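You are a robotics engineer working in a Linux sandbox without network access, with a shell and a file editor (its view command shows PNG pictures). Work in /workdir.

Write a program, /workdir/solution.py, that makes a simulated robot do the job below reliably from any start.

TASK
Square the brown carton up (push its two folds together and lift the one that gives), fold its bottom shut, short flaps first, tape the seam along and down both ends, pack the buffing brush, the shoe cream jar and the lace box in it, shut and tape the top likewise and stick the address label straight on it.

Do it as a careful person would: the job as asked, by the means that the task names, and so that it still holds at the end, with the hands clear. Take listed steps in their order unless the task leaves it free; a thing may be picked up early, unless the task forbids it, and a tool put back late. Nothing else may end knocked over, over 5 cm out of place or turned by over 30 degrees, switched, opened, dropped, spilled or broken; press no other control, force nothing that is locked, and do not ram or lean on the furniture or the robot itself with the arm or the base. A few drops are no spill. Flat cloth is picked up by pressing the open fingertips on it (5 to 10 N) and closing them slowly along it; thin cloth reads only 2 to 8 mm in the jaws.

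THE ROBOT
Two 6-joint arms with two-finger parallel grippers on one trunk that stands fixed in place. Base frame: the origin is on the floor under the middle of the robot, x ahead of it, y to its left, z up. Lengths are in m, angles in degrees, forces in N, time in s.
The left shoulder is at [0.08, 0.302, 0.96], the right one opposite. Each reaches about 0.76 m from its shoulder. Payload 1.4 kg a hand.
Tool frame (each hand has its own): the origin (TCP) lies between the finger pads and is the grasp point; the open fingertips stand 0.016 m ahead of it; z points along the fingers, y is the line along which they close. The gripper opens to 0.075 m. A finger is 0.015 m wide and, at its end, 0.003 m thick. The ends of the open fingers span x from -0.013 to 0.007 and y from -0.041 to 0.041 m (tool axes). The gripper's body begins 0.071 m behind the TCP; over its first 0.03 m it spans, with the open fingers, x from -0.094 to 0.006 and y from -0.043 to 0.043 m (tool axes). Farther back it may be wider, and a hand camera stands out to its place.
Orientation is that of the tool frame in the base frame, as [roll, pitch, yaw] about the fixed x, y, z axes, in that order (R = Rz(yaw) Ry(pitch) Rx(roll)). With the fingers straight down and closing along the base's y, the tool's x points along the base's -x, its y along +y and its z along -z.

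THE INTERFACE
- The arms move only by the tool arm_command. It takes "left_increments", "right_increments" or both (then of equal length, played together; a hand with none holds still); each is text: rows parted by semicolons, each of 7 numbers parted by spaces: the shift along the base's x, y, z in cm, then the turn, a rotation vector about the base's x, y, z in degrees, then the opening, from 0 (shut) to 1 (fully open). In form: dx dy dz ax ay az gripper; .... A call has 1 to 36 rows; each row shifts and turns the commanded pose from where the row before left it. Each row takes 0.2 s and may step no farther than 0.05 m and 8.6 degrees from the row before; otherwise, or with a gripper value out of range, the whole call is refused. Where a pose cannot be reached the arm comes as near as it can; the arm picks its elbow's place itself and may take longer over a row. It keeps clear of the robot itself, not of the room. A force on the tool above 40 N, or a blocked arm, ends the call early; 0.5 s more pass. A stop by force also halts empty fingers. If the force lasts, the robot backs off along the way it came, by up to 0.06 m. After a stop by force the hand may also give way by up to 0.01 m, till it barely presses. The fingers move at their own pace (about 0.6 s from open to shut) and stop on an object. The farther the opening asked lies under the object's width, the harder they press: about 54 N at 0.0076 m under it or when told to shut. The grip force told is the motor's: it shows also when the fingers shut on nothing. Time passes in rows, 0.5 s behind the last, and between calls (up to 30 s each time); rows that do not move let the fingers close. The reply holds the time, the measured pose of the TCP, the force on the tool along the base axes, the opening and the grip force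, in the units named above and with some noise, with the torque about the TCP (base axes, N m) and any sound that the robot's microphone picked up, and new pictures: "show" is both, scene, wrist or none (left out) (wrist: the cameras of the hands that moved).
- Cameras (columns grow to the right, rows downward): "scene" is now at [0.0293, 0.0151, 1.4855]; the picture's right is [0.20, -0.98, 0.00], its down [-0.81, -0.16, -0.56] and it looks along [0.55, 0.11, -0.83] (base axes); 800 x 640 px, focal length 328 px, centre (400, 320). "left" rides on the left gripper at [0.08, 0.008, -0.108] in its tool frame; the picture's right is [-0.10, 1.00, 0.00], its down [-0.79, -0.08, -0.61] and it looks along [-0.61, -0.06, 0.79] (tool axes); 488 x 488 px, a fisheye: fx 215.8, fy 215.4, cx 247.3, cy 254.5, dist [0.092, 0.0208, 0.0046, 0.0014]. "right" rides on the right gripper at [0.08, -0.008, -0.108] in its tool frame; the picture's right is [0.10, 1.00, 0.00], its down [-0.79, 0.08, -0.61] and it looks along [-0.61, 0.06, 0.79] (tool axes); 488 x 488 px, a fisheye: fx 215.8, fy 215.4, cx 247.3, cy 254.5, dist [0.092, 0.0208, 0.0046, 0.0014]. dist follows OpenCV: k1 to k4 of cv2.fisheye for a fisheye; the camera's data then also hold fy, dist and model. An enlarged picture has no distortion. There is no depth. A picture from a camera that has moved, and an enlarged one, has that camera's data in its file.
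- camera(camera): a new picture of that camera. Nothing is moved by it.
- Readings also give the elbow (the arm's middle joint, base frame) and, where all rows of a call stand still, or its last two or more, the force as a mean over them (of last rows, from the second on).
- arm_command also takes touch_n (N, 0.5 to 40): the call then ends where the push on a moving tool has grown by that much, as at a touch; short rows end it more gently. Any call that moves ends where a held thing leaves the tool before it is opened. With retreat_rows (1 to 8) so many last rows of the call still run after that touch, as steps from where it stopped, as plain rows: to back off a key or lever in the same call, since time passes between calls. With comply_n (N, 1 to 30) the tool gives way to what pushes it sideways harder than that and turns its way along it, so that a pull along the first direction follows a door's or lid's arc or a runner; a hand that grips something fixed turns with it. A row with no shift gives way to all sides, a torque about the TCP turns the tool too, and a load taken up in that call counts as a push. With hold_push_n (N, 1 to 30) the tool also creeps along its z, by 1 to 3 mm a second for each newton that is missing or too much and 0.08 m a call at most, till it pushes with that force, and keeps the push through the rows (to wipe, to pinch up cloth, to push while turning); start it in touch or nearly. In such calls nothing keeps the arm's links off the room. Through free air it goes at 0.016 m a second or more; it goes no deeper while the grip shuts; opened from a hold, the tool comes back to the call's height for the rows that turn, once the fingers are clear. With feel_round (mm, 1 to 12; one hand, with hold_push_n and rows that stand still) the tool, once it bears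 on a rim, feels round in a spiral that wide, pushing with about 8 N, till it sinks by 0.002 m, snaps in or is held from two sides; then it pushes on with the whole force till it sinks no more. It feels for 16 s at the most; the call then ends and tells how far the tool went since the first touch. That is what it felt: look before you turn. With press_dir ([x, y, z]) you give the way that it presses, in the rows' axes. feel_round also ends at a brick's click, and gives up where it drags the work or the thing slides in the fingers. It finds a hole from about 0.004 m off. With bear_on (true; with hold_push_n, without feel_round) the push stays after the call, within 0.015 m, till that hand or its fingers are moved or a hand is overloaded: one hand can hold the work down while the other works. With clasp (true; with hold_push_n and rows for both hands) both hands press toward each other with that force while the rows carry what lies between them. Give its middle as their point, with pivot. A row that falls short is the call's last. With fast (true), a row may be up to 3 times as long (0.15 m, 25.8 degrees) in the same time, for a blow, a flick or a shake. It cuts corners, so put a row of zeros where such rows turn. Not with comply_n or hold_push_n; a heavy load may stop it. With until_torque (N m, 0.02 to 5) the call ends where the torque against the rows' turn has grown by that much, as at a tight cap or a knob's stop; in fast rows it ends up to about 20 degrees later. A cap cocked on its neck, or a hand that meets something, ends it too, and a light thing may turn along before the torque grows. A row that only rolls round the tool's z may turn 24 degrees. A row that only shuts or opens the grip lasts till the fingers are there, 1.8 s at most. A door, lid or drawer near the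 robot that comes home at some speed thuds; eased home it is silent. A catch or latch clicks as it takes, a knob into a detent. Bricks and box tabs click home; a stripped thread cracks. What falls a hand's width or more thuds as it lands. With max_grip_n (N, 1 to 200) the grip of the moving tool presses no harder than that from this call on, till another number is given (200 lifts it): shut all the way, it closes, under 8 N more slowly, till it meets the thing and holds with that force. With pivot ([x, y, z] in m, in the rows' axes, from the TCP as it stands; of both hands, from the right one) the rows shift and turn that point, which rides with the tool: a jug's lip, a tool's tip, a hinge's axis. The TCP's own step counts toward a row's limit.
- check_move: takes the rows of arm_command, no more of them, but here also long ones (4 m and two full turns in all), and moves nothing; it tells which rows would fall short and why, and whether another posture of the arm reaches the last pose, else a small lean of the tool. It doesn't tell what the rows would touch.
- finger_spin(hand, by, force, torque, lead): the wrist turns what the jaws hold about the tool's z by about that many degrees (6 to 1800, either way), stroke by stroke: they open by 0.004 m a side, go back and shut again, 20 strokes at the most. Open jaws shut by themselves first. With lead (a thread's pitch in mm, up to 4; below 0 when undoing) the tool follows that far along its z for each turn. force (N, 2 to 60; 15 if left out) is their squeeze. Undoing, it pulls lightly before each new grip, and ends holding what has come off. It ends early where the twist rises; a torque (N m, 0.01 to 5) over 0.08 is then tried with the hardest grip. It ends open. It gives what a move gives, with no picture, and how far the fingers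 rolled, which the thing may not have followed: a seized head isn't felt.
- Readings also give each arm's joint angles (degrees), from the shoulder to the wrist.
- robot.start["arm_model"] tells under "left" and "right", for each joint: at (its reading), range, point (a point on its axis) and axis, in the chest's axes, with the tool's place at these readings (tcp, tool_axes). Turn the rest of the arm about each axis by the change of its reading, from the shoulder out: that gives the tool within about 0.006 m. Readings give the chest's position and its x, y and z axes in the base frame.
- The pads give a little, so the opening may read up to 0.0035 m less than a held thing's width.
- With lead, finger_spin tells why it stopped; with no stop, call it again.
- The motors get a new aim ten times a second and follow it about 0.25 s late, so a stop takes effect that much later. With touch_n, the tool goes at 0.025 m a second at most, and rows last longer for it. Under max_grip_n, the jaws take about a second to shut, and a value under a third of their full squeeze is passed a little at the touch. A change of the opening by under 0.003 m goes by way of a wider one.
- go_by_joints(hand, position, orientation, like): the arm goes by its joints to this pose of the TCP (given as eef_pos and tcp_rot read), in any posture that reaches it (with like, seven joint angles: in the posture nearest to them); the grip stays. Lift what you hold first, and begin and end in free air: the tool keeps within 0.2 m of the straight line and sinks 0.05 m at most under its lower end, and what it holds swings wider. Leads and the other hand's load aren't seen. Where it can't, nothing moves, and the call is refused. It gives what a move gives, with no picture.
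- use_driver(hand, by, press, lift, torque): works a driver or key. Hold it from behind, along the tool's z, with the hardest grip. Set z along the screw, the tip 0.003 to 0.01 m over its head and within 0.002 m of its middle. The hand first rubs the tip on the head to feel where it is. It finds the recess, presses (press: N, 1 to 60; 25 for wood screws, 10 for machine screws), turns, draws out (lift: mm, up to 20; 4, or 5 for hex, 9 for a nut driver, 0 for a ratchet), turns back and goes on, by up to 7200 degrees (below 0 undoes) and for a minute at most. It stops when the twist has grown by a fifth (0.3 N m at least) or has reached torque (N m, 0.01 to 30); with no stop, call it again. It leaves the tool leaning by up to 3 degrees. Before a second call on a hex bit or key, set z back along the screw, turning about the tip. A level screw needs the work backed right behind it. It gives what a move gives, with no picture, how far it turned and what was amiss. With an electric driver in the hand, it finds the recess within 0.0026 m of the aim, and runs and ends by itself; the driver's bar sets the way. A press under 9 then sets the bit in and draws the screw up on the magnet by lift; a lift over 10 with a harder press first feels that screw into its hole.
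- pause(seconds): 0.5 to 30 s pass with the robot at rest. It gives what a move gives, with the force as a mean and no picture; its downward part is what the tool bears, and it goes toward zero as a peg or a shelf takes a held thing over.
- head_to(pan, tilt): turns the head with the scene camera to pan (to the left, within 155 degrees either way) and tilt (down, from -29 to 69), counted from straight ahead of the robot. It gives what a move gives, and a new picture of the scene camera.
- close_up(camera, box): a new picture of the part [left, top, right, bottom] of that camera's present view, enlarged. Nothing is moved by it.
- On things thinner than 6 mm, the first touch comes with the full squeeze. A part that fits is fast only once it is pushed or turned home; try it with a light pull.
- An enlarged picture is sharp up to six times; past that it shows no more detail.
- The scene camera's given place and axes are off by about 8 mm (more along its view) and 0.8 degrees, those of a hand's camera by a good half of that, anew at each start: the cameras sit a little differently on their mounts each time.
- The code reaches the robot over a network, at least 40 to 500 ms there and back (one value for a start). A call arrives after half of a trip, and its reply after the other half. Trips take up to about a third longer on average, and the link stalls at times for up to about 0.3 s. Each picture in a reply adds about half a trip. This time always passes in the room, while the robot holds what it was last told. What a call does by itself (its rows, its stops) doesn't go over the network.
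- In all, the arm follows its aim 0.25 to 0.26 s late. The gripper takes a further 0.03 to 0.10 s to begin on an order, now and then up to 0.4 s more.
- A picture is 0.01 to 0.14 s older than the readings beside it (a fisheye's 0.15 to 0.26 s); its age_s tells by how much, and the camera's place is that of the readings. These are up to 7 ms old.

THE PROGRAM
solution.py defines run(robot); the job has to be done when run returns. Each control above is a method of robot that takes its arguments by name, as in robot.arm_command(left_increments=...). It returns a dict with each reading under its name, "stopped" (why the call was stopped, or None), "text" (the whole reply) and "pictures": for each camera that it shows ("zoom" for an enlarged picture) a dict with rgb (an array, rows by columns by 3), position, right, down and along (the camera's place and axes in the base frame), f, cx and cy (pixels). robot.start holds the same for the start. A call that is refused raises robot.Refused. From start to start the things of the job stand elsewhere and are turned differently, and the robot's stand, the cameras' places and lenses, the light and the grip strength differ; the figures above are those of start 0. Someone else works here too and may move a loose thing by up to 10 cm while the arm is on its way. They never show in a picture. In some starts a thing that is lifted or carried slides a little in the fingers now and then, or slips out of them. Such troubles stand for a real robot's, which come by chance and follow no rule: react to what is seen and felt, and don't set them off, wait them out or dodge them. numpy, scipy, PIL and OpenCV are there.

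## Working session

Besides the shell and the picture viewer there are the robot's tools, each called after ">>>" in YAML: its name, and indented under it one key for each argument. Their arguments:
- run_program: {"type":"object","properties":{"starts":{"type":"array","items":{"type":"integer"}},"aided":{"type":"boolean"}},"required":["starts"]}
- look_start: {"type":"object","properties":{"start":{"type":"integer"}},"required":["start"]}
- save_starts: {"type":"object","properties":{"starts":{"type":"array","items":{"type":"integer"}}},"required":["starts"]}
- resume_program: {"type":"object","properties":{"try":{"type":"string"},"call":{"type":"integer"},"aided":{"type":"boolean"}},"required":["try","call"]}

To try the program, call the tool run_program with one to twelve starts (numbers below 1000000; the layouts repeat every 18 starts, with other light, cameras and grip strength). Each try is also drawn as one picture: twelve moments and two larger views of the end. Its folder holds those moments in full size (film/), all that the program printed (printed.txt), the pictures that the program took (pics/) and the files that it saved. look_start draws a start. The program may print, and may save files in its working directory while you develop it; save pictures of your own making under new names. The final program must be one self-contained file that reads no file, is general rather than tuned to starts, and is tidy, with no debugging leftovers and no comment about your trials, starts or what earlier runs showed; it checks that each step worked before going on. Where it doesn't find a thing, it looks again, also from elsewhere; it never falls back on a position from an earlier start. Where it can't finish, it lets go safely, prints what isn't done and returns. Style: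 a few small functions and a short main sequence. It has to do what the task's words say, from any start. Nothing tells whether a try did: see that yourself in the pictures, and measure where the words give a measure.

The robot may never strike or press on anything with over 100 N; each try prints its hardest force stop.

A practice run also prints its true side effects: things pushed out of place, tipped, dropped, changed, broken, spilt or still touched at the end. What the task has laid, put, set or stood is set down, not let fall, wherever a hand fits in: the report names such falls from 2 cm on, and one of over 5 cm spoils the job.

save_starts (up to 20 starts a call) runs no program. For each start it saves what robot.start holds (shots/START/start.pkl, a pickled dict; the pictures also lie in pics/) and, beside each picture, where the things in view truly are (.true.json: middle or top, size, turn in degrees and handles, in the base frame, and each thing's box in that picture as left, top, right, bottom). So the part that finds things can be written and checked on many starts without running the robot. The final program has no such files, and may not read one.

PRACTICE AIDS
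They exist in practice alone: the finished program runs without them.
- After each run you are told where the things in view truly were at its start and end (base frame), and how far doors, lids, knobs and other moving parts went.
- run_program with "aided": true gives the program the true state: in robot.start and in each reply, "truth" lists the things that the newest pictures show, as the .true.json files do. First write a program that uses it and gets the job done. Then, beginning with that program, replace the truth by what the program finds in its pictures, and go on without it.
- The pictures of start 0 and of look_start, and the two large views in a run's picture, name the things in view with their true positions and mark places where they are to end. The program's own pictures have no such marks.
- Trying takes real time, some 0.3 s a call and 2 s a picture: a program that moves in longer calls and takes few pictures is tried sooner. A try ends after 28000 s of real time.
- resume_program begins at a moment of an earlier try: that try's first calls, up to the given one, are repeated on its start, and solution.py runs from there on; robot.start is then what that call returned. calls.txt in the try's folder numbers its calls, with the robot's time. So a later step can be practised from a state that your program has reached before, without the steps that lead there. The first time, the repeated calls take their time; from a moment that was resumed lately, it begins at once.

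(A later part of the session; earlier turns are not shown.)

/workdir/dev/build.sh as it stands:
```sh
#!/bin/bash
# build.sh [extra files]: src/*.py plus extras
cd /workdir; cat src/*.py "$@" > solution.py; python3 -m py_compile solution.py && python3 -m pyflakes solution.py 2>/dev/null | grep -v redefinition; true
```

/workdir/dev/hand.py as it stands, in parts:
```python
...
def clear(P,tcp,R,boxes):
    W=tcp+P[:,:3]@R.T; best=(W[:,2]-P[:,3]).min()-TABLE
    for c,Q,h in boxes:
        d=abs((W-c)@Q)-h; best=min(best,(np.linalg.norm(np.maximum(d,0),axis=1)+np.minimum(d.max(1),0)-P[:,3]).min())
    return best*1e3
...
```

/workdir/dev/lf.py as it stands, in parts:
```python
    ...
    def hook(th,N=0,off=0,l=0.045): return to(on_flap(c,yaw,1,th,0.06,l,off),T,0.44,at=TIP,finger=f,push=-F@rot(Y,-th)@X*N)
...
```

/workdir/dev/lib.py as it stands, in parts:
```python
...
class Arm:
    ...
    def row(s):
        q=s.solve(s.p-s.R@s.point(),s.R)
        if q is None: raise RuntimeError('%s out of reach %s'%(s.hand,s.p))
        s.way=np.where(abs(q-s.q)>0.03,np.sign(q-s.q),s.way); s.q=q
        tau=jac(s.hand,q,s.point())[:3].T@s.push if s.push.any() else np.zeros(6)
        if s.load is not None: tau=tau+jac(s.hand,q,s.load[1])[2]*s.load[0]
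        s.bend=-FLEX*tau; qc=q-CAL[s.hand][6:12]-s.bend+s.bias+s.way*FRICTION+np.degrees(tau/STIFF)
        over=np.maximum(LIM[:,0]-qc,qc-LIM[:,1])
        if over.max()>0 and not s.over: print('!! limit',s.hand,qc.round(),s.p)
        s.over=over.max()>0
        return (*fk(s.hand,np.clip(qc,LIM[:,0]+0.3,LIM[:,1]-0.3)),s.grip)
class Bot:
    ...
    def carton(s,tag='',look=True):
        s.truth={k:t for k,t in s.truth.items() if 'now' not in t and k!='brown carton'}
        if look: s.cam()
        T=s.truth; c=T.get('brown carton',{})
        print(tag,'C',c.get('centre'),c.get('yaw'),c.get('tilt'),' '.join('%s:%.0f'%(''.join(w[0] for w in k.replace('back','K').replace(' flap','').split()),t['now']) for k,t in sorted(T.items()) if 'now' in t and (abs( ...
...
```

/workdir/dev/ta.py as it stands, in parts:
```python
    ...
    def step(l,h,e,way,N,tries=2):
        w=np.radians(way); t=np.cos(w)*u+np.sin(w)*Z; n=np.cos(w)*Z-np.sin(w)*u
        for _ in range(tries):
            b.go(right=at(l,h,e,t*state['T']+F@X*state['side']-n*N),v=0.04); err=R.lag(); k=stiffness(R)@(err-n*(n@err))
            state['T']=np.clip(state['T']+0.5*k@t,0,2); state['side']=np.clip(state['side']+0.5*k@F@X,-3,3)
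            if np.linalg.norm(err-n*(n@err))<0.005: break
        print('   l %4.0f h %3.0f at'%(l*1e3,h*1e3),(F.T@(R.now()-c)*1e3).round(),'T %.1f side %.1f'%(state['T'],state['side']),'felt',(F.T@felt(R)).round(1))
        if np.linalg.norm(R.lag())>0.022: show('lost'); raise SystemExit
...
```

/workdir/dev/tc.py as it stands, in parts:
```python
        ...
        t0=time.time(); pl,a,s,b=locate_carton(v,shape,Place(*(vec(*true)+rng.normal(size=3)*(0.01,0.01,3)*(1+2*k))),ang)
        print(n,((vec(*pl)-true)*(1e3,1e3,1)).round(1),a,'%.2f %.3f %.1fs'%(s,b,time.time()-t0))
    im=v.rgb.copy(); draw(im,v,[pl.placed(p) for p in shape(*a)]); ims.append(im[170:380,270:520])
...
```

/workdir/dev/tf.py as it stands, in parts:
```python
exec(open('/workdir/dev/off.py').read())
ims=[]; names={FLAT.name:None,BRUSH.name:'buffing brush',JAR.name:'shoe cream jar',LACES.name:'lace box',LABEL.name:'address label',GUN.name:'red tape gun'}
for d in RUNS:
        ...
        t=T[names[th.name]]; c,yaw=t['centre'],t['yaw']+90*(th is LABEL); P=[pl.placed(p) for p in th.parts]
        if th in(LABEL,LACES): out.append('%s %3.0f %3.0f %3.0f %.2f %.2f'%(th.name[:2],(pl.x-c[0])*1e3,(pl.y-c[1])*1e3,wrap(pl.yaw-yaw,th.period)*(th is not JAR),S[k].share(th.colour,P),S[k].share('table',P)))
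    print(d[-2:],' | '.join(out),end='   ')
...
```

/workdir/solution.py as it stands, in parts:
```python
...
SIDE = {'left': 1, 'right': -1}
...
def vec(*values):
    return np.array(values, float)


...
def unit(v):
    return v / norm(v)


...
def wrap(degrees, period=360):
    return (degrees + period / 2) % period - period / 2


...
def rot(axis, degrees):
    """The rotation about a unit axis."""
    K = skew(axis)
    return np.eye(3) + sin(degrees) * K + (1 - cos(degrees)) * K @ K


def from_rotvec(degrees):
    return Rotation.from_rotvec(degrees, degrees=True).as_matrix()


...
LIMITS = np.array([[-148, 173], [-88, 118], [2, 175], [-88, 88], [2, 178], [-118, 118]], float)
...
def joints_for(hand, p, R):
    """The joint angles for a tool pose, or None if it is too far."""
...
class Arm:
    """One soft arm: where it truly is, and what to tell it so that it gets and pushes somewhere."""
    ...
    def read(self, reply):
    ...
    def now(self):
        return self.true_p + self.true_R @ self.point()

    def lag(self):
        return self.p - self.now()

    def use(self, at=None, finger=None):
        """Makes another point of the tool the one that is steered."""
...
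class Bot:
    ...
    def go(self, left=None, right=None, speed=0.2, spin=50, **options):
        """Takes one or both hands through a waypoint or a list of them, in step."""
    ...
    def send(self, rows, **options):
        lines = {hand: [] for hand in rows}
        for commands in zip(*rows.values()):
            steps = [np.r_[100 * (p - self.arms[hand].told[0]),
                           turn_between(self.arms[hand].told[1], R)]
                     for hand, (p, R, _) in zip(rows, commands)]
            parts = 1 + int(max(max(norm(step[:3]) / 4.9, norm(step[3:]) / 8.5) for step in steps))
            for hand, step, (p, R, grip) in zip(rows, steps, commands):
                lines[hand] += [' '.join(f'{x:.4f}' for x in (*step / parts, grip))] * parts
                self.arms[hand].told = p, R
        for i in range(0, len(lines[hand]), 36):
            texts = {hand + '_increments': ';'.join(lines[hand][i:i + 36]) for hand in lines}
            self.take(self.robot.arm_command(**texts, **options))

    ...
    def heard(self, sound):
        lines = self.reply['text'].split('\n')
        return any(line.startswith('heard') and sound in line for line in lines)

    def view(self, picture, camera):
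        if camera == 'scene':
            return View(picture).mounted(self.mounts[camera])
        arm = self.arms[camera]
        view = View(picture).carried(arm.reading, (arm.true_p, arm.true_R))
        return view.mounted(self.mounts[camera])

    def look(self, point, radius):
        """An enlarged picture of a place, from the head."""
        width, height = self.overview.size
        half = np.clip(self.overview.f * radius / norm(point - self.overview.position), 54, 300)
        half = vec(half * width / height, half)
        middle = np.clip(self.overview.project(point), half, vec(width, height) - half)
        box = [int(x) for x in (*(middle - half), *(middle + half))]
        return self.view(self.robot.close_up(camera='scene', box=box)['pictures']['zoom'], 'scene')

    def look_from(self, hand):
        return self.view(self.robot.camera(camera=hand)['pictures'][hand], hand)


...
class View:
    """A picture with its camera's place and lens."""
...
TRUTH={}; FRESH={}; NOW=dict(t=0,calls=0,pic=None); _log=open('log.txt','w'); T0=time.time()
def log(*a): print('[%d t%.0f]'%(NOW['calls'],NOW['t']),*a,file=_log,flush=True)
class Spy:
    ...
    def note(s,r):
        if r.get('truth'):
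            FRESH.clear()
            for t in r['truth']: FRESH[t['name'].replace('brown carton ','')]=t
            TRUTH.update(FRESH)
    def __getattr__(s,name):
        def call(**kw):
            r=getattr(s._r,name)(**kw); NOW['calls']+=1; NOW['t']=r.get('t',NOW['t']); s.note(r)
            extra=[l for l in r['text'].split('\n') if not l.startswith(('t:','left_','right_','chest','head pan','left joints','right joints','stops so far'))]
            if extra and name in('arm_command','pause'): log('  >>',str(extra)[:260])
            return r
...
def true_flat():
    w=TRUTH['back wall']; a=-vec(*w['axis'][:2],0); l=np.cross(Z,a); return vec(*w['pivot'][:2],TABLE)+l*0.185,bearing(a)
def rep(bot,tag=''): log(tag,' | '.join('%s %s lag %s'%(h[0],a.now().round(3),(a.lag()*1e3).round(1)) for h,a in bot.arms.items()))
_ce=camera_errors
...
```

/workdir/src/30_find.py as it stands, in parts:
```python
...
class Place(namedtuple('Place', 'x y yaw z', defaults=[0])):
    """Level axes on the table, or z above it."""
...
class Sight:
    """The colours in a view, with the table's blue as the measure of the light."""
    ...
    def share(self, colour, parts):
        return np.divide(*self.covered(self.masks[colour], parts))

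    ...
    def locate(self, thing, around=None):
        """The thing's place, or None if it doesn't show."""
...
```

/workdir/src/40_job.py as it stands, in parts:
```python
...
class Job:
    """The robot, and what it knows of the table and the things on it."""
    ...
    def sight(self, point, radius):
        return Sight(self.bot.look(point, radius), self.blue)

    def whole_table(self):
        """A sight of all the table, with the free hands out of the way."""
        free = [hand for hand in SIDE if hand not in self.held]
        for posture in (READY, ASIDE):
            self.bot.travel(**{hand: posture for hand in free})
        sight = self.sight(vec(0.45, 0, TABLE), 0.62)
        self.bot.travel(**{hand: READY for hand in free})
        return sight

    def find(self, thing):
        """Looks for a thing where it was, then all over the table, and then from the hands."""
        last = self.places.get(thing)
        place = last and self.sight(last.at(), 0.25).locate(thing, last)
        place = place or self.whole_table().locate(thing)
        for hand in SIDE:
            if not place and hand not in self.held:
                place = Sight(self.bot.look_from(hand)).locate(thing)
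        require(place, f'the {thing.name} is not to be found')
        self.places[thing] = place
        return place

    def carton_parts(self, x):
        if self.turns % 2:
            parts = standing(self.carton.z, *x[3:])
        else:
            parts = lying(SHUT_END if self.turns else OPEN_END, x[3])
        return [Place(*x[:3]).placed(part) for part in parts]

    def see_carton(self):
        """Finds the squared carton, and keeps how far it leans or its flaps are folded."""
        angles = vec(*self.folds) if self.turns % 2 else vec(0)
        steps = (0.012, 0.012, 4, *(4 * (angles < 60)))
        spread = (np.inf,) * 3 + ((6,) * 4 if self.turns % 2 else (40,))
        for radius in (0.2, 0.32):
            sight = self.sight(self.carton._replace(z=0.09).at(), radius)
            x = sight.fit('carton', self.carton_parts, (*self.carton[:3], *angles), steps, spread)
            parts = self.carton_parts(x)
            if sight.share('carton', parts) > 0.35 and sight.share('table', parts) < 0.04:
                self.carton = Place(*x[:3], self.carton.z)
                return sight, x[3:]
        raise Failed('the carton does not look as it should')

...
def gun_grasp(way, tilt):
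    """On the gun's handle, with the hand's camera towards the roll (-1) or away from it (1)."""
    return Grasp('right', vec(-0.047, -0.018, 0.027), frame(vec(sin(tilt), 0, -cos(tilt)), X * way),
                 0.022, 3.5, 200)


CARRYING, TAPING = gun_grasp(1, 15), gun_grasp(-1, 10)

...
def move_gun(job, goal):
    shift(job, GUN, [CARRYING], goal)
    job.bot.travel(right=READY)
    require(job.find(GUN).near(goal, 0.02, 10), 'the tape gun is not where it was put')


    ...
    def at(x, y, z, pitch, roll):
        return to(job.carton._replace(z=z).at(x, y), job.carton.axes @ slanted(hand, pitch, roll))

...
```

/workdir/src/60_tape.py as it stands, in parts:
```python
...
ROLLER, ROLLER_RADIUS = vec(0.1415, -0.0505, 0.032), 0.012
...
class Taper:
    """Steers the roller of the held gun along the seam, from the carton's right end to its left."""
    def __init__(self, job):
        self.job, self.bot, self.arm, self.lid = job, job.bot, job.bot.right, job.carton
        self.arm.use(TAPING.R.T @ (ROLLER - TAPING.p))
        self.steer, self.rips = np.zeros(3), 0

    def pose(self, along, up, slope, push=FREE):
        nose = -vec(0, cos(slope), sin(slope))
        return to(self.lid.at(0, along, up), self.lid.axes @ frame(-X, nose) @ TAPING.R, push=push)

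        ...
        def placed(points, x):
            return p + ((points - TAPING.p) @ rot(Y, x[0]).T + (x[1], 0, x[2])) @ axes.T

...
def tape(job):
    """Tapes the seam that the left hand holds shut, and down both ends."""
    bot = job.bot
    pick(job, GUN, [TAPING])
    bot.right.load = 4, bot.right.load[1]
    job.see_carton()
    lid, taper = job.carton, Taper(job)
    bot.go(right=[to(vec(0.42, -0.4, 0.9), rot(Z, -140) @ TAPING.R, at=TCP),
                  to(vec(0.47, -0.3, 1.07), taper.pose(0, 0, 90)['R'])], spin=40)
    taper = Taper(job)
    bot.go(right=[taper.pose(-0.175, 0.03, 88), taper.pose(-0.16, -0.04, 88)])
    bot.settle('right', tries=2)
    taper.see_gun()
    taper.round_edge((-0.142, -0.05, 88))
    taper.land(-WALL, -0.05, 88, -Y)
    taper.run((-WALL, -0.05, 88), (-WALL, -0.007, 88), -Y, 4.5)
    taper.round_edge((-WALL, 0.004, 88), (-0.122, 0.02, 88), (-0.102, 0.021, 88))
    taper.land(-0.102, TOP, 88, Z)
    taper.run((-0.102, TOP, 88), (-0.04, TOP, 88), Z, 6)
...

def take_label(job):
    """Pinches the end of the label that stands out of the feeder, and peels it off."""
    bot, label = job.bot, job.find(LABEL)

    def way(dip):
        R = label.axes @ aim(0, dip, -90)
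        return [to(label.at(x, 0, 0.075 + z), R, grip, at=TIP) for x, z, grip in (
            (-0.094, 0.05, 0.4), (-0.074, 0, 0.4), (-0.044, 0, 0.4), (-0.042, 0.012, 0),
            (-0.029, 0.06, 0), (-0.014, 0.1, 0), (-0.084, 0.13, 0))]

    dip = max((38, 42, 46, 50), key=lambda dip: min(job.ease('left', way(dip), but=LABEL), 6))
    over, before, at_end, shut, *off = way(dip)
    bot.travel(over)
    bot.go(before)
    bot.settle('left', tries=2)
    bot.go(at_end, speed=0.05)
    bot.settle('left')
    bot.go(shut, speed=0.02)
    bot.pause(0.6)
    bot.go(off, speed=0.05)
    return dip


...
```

```bash
cd /workdir; python3 - <<'E'
s=open('src/40_job.py').read()
s=s.replace("CARRYING, TAPING = gun_grasp(1, 15), gun_grasp(-1, 10)","CARRYING, TAPING = gun_grasp(-1, 15), gun_grasp(1, 10)").replace("towards the roll (-1) or away from it (1)","towards the roll (1) or away from it (-1)")
s=s.replace('''    def whole_table(self):
        """A sight of all the table, with the free hands out of the way."""
        free = [hand for hand in SIDE if hand not in self.held]
''','''    def free_hands(self):
        return [hand for hand, arm in self.bot.arms.items()
                if hand not in self.held and not arm.push.any()]

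    def whole_table(self):
        """A sight of all the table, with the free hands out of the way."""
        free = self.free_hands()
''').replace('''        for hand in SIDE:
            if not place and hand not in self.held:
                place = Sight(self.bot.look_from(hand)).locate(thing)
''','''        for hand in self.free_hands():
            place = place or Sight(self.bot.look_from(hand)).locate(thing)
''')
open('src/40_job.py','w').write(s)
s=open('src/60_tape.py').read()
s=s.replace("""        self.arm.use(TAPING.R.T @ (ROLLER - TAPING.p))
""","").replace("""    taper = Taper(job)
    bot.go(right=[taper.pose(-0.175""","""    bot.right.use(TAPING.R.T @ (ROLLER - TAPING.p))
    bot.go(right=[taper.pose(-0.175""").replace("sunk","short")
open('src/60_tape.py','w').write(s)
E
cat > dev/hook.py <<'E'

# ---- practice only
import pickle,time,traceback,base64,zlib,copy
np.set_printoptions(precision=4,suppress=True,linewidth=200)
TRUTH={}; FRESH={}; NOW=dict(t=0,calls=0); _log=open('log.txt','w'); T0=time.time(); RESUME=None; STOP=None
def log(*a): print('[%d t%.0f]'%(NOW['calls'],NOW['t']),*a,file=_log,flush=True)
class Spy:
    def __init__(s,robot): s._r=robot; s.start=robot.start; s.Refused=robot.Refused; s.note(robot.start)
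    def note(s,r):
        if r.get('truth'):
            FRESH.clear()
            for t in r['truth']: FRESH[t['name'].replace('brown carton ','')]=t
            TRUTH.update(FRESH)
    def __getattr__(s,name):
        def call(**kw):
            r=getattr(s._r,name)(**kw); NOW['calls']+=1; NOW['t']=r.get('t',NOW['t']); s.note(r)
            extra=[l for l in r['text'].split('\n') if not l.startswith(('t:','left_','right_','chest','head pan','left joints','right joints','stops so far','heard: rip'))]
            if extra and name in('arm_command','pause'): log('  >>',str(extra)[:260])
            return r
        return call
def mm(v): return ' '.join('%.0f'%(x*1e3) for x in v)
def pl(p): return 'None' if p is None else '(%.0f %.0f %.0f)'%(p[0]*1e3,p[1]*1e3,p[2])
def rep(bot,tag=''): log(tag,' | '.join('%s %s lag %s'%(h[0],mm(a.now()),mm(a.lag())) for h,a in bot.arms.items()))
def true_of(thing):
    t=FRESH.get({'tape gun':'red tape gun'}.get(thing.name,thing.name))
    return '' if not t else 'true %s z%.0f tilt %s'%(pl((*t['centre'][:2],t['yaw'])),t['centre'][2]*1e3,t['tilt'])
def true_carton():
    c=FRESH.get('brown carton'); s=''
    if c:
        yaw=wrap(c['yaw']+90,180); p=vec(*c['centre']); up=c['tilt'] in range(80,100)
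        if up: p=p+rot(Z,yaw)@X*0.0765*(1 if p[2]>0.83 else -1)
        s='true %s z%.0f tilt %s '%(pl((*p[:2],yaw)),p[2]*1e3,c['tilt'])
    return s+' '.join('%s:%.0f'%(''.join(w[0] for w in k.replace('back','K').replace(' flap','').split()),t['now']) for k,t in sorted(FRESH.items()) if 'now' in t and (abs(t['now'])>2 or k=='back wall'))
def after(owner,name,f):
    old=owner[name] if isinstance(owner,dict) else getattr(owner,name)
    def new(*a,**k):
        r=old(*a,**k); f(r,*a,**k); return r
    owner.__setitem__(name,new) if isinstance(owner,dict) else setattr(owner,name,new)
G=globals()
def _located(r,s,thing,around=None):
    log('  locate',thing.name,'wrist' if s.view.fisheye else '',pl(r),r and '%.2f %.2f'%tuple(s.share(c,[r.placed(p) for p in thing.parts]) for c in(thing.colour,'table')),true_of(thing))
after(Sight,'locate',_located)
after(Job,'see_carton',lambda r,j,*a,**k: log('  carton',pl(j.carton),r[1].round(),'%.2f %.3f'%tuple(r[0].share(c,j.carton_parts((*j.carton[:3],*r[1]))) for c in('carton','table')),true_carton()))
after(Taper,'roll',lambda r,t,l,h,e,n,press=0,**k: log('    roll %.0f %.0f e%.0f N%.1f at'%(l*1e3,h*1e3,e,press),mm(t.lid.own(t.arm.now())),'steer',(t.steer@t.lid.axes).round(1),'rips',t.rips,'RIP'*t.bot.heard('rip')))
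def _gun(r,t):
    g=FRESH.get('red tape gun'); log('  gun roller in gun',mm(TAPING.R@t.arm.at+TAPING.p-ROLLER),'now',mm(t.lid.own(t.arm.now())))
    if g:
        Gm=t.arm.true_R@TAPING.R.T; hd=vec(*g['handles'][0])-g['centre']; w=np.cross(unit(Gm@vec(-0.097,-0.018,0)),unit(hd)); log('    true roller',mm(t.lid.own(g['centre']+from_rotvec(np.degrees(w))@Gm@(ROLLER-Z*0.029))))
after(Taper,'see_gun',_gun); after(Taper,'land',lambda r,t,*a: log('  landed',mm(TAPING.R@t.arm.at+TAPING.p-ROLLER)))
after(G,'pick',lambda r,j,thing,*a: log('  picked',thing.name,'gap',j.bot.arms[r.hand].gap))
after(G,'easiest',lambda r,j,thing,*a: log('  ease',thing.name,'%.1f'%r[1]))
after(G,'put',lambda r,j,h,p: log('  put',pl(p)))
after(G,'crack',lambda r,b,f: rep(b,'  cracked, table %.4f'%r))
after(G,'take_label',lambda r,j: log('  label dip',r,j.bot.left.gap))
_cmd=Arm.command
def _command(a):
    r=_cmd(a); q=joints_for(a.hand,*r[:2]); over=q is not None and min(*(q-LIMITS[:,0]),*(LIMITS[:,1]-q))<0.31
    if over and not getattr(a,'over',0): log('  !! limit',a.hand,q.round(),mm(a.p))
    a.over=over; return r
Arm.command=_command
def dump(job,i):
    b=job.bot; keep=b.robot,b.reply,b.overview; b.robot=None; b.reply={k:v for k,v in b.reply.items() if k!='pictures'}
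    ov=b.overview and ({**b.overview.picture,'rgb':None},b.overview.size)
    st=dict(i=i,calls=NOW['calls'],job={k:v for k,v in vars(job).items() if k not in('bot','places','held')},places={t.name:p for t,p in job.places.items()},arms={h:vars(a) for h,a in b.arms.items()},mounts=b.mounts,ov=ov,reply=b.reply)
    def plain(x): return ('P',*x) if isinstance(x,Place) else {k:plain(v) for k,v in x.items()} if isinstance(x,dict) else x
    pickle.dump(plain(st),open('state%02d.pkl'%i,'wb')); b.robot,b.reply,b.overview=keep
def restore(robot,blob):
    def rich(x): return Place(*x[1:]) if isinstance(x,tuple) and len(x)==5 and isinstance(x[0],str) else {k:rich(v) for k,v in x.items()} if isinstance(x,dict) else x
    st=rich(pickle.loads(zlib.decompress(base64.b64decode(blob)))); NOW['calls']=st['calls']; job=Job(robot); b=job.bot; vars(job).update(st['job'])
    job.places={t:st['places'][t.name] for t in(FLAT,GUN,JAR,BRUSH,LACES,LABEL) if t.name in st['places']}
    for h,a in b.arms.items(): vars(a).update(st['arms'][h])
    b.mounts=st['mounts']; b.overview=View({**st['ov'][0],'rgb':np.zeros((*st['ov'][1][::-1],3),np.uint8)}); return job,st['i']
def run(robot):
    robot=Spy(robot); job,first=restore(robot,RESUME) if RESUME else (Job(robot),0)
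    for i,(name,step,*args) in list(enumerate(STEPS))[first:STOP]:
        if i: dump(job,i)
        log('==',i,name,'real %.0f'%(time.time()-T0))
        try: step(job,*args)
        except Exception as e:
            log('FAILED',name,''.join(traceback.format_exc().split('\n')[-9:])[:700]); rep(job.bot); print('FAILED',name,repr(e)); robot.camera(camera='scene'); log(true_carton()); return
    job.sight(job.carton.at(),0.2); log('DONE',true_carton(),true_of(LABEL),'real %.0f'%(time.time()-T0)); print('DONE')
E
cat > dev/res.sh <<'E'
#!/bin/bash
# res.sh RUN STEP [STOP] [extra]: build a solution that resumes before that step; prints the call
cd /workdir; python3 - "$@" <<'P'
import sys,pickle,zlib,base64
b=open('runs/%s/state%02d.pkl'%(sys.argv[1],int(sys.argv[2])),'rb').read(); print('call',pickle.loads(b)['calls'])
open('/tmp/res.py','w').write('RESUME=%r\nSTOP=%s\n'%(base64.b64encode(zlib.compress(b)),sys.argv[3] if len(sys.argv)>3 else None))
P
dev/build.sh dev/hook.py /tmp/res.py $4
E
chmod +x dev/res.sh; dev/build.sh dev/hook.py; wc -l solution.py
```

```text
1639 solution.py
```

>>> run_program:
  starts: [14,7,6]
  aided: true

```text
start 14: the program ran to its end; ended at 338 s after 185 calls; force stops 0; side effects: none; picture: runs/071_start14/film.png
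truly, at the start (base frame, m): buffing brush middle [0.392, 0.166, 0.757], turned -3.0 degrees; brown carton inside top [0.372, -0.023, 0.818], turned -85.0 degrees; shoe cream jar middle [0.402, -0.534, 0.76], turned -166.0 degrees; lace box middle [0.396, 0.291, 0.752], turned 132.0 degrees; address label middle [0.518, 0.237, 0.815], turned -98.0 degrees; brown carton back bottom flap middle [0.341, -0.176, 0.751], turned to 0.0 degrees (shut 90.0, open 0.0); brown carton front bottom flap middle [0.328, -0.027, 0.742], turned to 0.0 degrees (shut 90.0, open 0.0); brown carton left bottom flap middle [0.329, 0.009, 0.748], turned to 0.0 degrees (shut 90.0, open 0.0); brown carton back wall middle [0.429, -0.169, 0.751], turned to 178.0 degrees (shut 90.0, open 0.0); brown carton left wall middle [0.413, 0.016, 0.748], turned to 2.0 degrees (shut 90.0, open 0.0); brown carton back top flap middle [0.518, -0.161, 0.751], turned to 0.0 degrees (shut 90.0, open 0.0); brown carton front top flap middle [0.505, -0.012, 0.742], turned to 0.0 degrees (shut 90.0, open 0.0); brown carton left top flap middle [0.498, 0.023, 0.748], turned to 0.0 degrees (shut 90.0, open 0.0); label feeder middle [0.543, 0.233, 0.777], turned -98.0 degrees; red tape gun middle [0.556, -0.381, 0.769], turned 8.0 degrees; leaflet middle [0.736, -0.05, 0.873], turned -89.0 degrees
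truly, at the end (base frame, m): brown carton middle [0.408, 0.061, 0.742], turned -91.0 degrees; buffing brush middle [0.398, 0.187, 0.757], turned -1.0 degrees; brown carton inside top [0.363, 0.061, 0.818], turned -91.0 degrees; shoe cream jar middle [0.348, -0.512, 0.761], turned -165.0 degrees; lace box middle [0.396, 0.352, 0.752], turned -167.0 degrees; address label middle [0.518, 0.237, 0.815], turned -98.0 degrees; brown carton left wall middle [0.408, 0.096, 0.748], turned to 2.0 degrees (shut 90.0, open 0.0); brown carton left bottom flap middle [0.323, 0.097, 0.748], turned to 0.0 degrees (shut 90.0, open 0.0); brown carton front bottom flap middle [0.319, 0.062, 0.742], turned to 0.1 degrees (shut 90.0, open 0.0); brown carton left top flap middle [0.493, 0.095, 0.748], turned to 0.0 degrees (shut 90.0, open 0.0); brown carton front top flap middle [0.497, 0.06, 0.742], turned to 0.0 degrees (shut 90.0, open 0.0); label feeder middle [0.543, 0.233, 0.777], turned -98.0 degrees; brown carton back wall middle [0.406, -0.089, 0.751], turned to 178.0 degrees (shut 90.0, open 0.0); brown carton back bottom flap middle [0.317, -0.088, 0.751], turned to 0.0 degrees (shut 90.0, open 0.0); brown carton back top flap middle [0.495, -0.09, 0.751], turned to 0.0 degrees (shut 90.0, open 0.0); leaflet middle [0.736, -0.05, 0.873], turned -89.0 degrees
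truly, parts that move: brown carton back bottom flap turns from 90 (shut) to 0 (open) degrees: 0 at the start, 0 to 0 on the way, 0 at the end; brown carton front bottom flap turns from 90 (shut) to 0 (open) degrees: 0 at the start, 0 to 0.1 on the way, 0.1 at the end; brown carton left bottom flap turns from 90 (shut) to 0 (open) degrees: 0 at the start, 0 to 0 on the way, 0 at the end; brown carton back wall turns from 90 (shut) to 0 (open) degrees: 178 at the start, 178 to 178 on the way, 178 at the end; brown carton left wall turns from 90 (shut) to 0 (open) degrees: 2 at the start, 2 to 2 on the way, 2 at the end; brown carton back top flap turns from 90 (shut) to 0 (open) degrees: 0 at the start, 0 to 0 on the way, 0 at the end; brown carton front top flap turns from 90 (shut) to 0 (open) degrees: 0 at the start, 0 to 0 on the way, 0 at the end; brown carton left top flap turns from 90 (shut) to 0 (open) degrees: 0 at the start, 0 to 0 on the way, 0 at the end
FAILED square the carton up Failed('the right arm cannot reach so far')

start 7: the program ran to its end; ended at 291 s after 149 calls; force stops 0; side effects: none; picture: runs/071_start7/film.png
truly, at the start (base frame, m): buffing brush middle [0.284, 0.287, 0.757], turned -11.0 degrees; brown carton inside top [0.365, 0.104, 0.818], turned -88.0 degrees; shoe cream jar middle [0.468, -0.39, 0.76], turned 88.0 degrees; lace box middle [0.284, 0.387, 0.752], turned -175.0 degrees; address label middle [0.428, 0.343, 0.815], turned -91.0 degrees; brown carton back bottom flap middle [0.326, -0.048, 0.751], turned to 0.0 degrees (shut 90.0, open 0.0); brown carton front bottom flap middle [0.321, 0.102, 0.742], turned to 0.0 degrees (shut 90.0, open 0.0); brown carton back wall middle [0.415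, -0.045, 0.751], turned to 178.0 degrees (shut 90.0, open 0.0); brown carton left bottom flap middle [0.323, 0.137, 0.748], turned to 0.0 degrees (shut 90.0, open 0.0); label feeder middle [0.454, 0.342, 0.777], turned -91.0 degrees; brown carton left wall middle [0.408, 0.14, 0.748], turned to 2.0 degrees (shut 90.0, open 0.0); brown carton back top flap middle [0.503, -0.042, 0.751], turned to 0.0 degrees (shut 90.0, open 0.0); brown carton front top flap middle [0.498, 0.108, 0.742], turned to 0.0 degrees (shut 90.0, open 0.0); brown carton left top flap middle [0.493, 0.143, 0.748], turned to 0.0 degrees (shut 90.0, open 0.0); red tape gun middle [0.441, -0.264, 0.769], turned 1.0 degrees
truly, at the end (base frame, m): buffing brush middle [0.284, 0.287, 0.757], turned -11.0 degrees; brown carton inside top [0.365, 0.104, 0.818], turned -88.0 degrees; shoe cream jar middle [0.468, -0.39, 0.76], turned 88.0 degrees; lace box middle [0.284, 0.387, 0.752], turned -175.0 degrees; address label middle [0.428, 0.343, 0.815], turned -91.0 degrees; label feeder middle [0.454, 0.342, 0.777], turned -91.0 degrees; red tape gun middle [0.441, -0.264, 0.769], turned 1.0 degrees; brown carton left bottom flap middle [0.323, 0.137, 0.748], turned to 0.0 degrees (shut 90.0, open 0.0); brown carton left wall middle [0.408, 0.14, 0.748], turned to 2.0 degrees (shut 90.0, open 0.0); brown carton front bottom flap middle [0.321, 0.102, 0.742], turned to 0.0 degrees (shut 90.0, open 0.0); brown carton right bottom flap middle [0.331, -0.083, 0.744], turned to -0.0 degrees (shut 90.0, open 0.0); brown carton left top flap middle [0.493, 0.143, 0.748], turned to 0.0 degrees (shut 90.0, open 0.0); brown carton back bottom flap middle [0.326, -0.048, 0.751], turned to 0.0 degrees (shut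 90.0, open 0.0); brown carton right wall middle [0.416, -0.08, 0.744], turned to 2.0 degrees (shut 90.0, open 0.0); brown carton front top flap middle [0.498, 0.108, 0.742], turned to 0.0 degrees (shut 90.0, open 0.0); brown carton back wall middle [0.415, -0.045, 0.751], turned to 178.0 degrees (shut 90.0, open 0.0)
truly, parts that move: brown carton back bottom flap turns from 90 (shut) to 0 (open) degrees: 0 at the start, 0 to 0 on the way, 0 at the end; brown carton front bottom flap turns from 90 (shut) to 0 (open) degrees: 0 at the start, 0 to 0 on the way, 0 at the end; brown carton back wall turns from 90 (shut) to 0 (open) degrees: 178 at the start, 178 to 178 on the way, 178 at the end; brown carton left bottom flap turns from 90 (shut) to 0 (open) degrees: 0 at the start, 0 to 0 on the way, 0 at the end; brown carton left wall turns from 90 (shut) to 0 (open) degrees: 2 at the start, 2 to 2 on the way, 2 at the end; brown carton back top flap turns from 90 (shut) to 0 (open) degrees: 0 at the start, 0 to 0 on the way, 0 at the end; brown carton front top flap turns from 90 (shut) to 0 (open) degrees: 0 at the start, 0 to 0 on the way, 0 at the end; brown carton left top flap turns from 90 (shut) to 0 (open) degrees: 0 at the start, 0 to 0 on the way, 0 at the end
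FAILED make room Failed('the shoe cream jar does not stay where it is')

start 6: the program ran to its end; ended at 224 s after 151 calls; force stops 0; side effects: none; picture: runs/071_start6/film.png
truly, at the start (base frame, m): brown carton middle [0.446, 0.013, 0.742], turned -13.0 degrees; buffing brush middle [0.428, 0.23, 0.757], turned 34.0 degrees; brown carton inside top [0.436, -0.03, 0.818], turned -13.0 degrees; shoe cream jar middle [0.502, -0.237, 0.76], turned -142.0 degrees; lace box middle [0.539, 0.359, 0.752], turned -15.0 degrees; address label middle [0.657, 0.223, 0.815], turned -76.0 degrees; brown carton left top flap middle [0.43, 0.104, 0.748], turned to 0.0 degrees (shut 90.0, open 0.0); brown carton front top flap middle [0.465, 0.1, 0.742], turned to 0.0 degrees (shut 90.0, open 0.0); brown carton left bottom flap middle [0.393, -0.062, 0.748], turned to 0.0 degrees (shut 90.0, open 0.0); brown carton left wall middle [0.411, 0.021, 0.748], turned to 2.0 degrees (shut 90.0, open 0.0); brown carton front bottom flap middle [0.426, -0.073, 0.742], turned to 0.0 degrees (shut 90.0, open 0.0); brown carton back top flap middle [0.612, 0.067, 0.751], turned to 0.0 degrees (shut 90.0, open 0.0); brown carton back wall middle [0.592, -0.02, 0.751], turned to 178.0 degrees (shut 90.0, open 0.0); label feeder middle [0.683, 0.229, 0.777], turned -76.0 degrees; brown carton back bottom flap middle [0.572, -0.107, 0.751], turned to 0.0 degrees (shut 90.0, open 0.0)
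truly, at the end (base frame, m): brown carton middle [0.446, 0.013, 0.742], turned -13.0 degrees; buffing brush middle [0.428, 0.23, 0.757], turned 34.0 degrees; brown carton inside top [0.436, -0.03, 0.818], turned -13.0 degrees; shoe cream jar middle [0.502, -0.237, 0.76], turned -142.0 degrees; lace box middle [0.539, 0.359, 0.752], turned -15.0 degrees; address label middle [0.657, 0.223, 0.815], turned -76.0 degrees; brown carton left top flap middle [0.43, 0.104, 0.748], turned to 0.0 degrees (shut 90.0, open 0.0); red tape gun middle [0.548, -0.384, 0.769], turned 12.0 degrees; brown carton front top flap middle [0.465, 0.1, 0.742], turned to 0.0 degrees (shut 90.0, open 0.0); brown carton left bottom flap middle [0.393, -0.062, 0.748], turned to 0.0 degrees (shut 90.0, open 0.0); brown carton front bottom flap middle [0.426, -0.073, 0.742], turned to 0.0 degrees (shut 90.0, open 0.0); brown carton left wall middle [0.411, 0.021, 0.748], turned to 2.0 degrees (shut 90.0, open 0.0); brown carton back bottom flap middle [0.572, -0.107, 0.751], turned to 0.0 degrees (shut 90.0, open 0.0); label feeder middle [0.683, 0.229, 0.777], turned -76.0 degrees
truly, parts that move: brown carton left top flap turns from 90 (shut) to 0 (open) degrees: 0 at the start, 0 to 0 on the way, 0 at the end; brown carton front top flap turns from 90 (shut) to 0 (open) degrees: 0 at the start, 0 to 0 on the way, 0 at the end; brown carton left bottom flap turns from 90 (shut) to 0 (open) degrees: 0 at the start, 0 to 0 on the way, 0 at the end; brown carton left wall turns from 90 (shut) to 0 (open) degrees: 2 at the start, 2 to 2 on the way, 2 at the end; brown carton front bottom flap turns from 90 (shut) to 0 (open) degrees: 0 at the start, 0 to 0 on the way, 0 at the end; brown carton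 back top flap turns from 90 (shut) to 0 (open) degrees: 0 at the start, 0 to 0 on the way, 0 at the end; brown carton back wall turns from 90 (shut) to 0 (open) degrees: 178 at the start, 178 to 178 on the way, 178 at the end; brown carton back bottom flap turns from 90 (shut) to 0 (open) degrees: 0 at the start, 0 to 0 on the way, 0 at the end
FAILED make room Failed('the shoe cream jar does not stay where it is')
```

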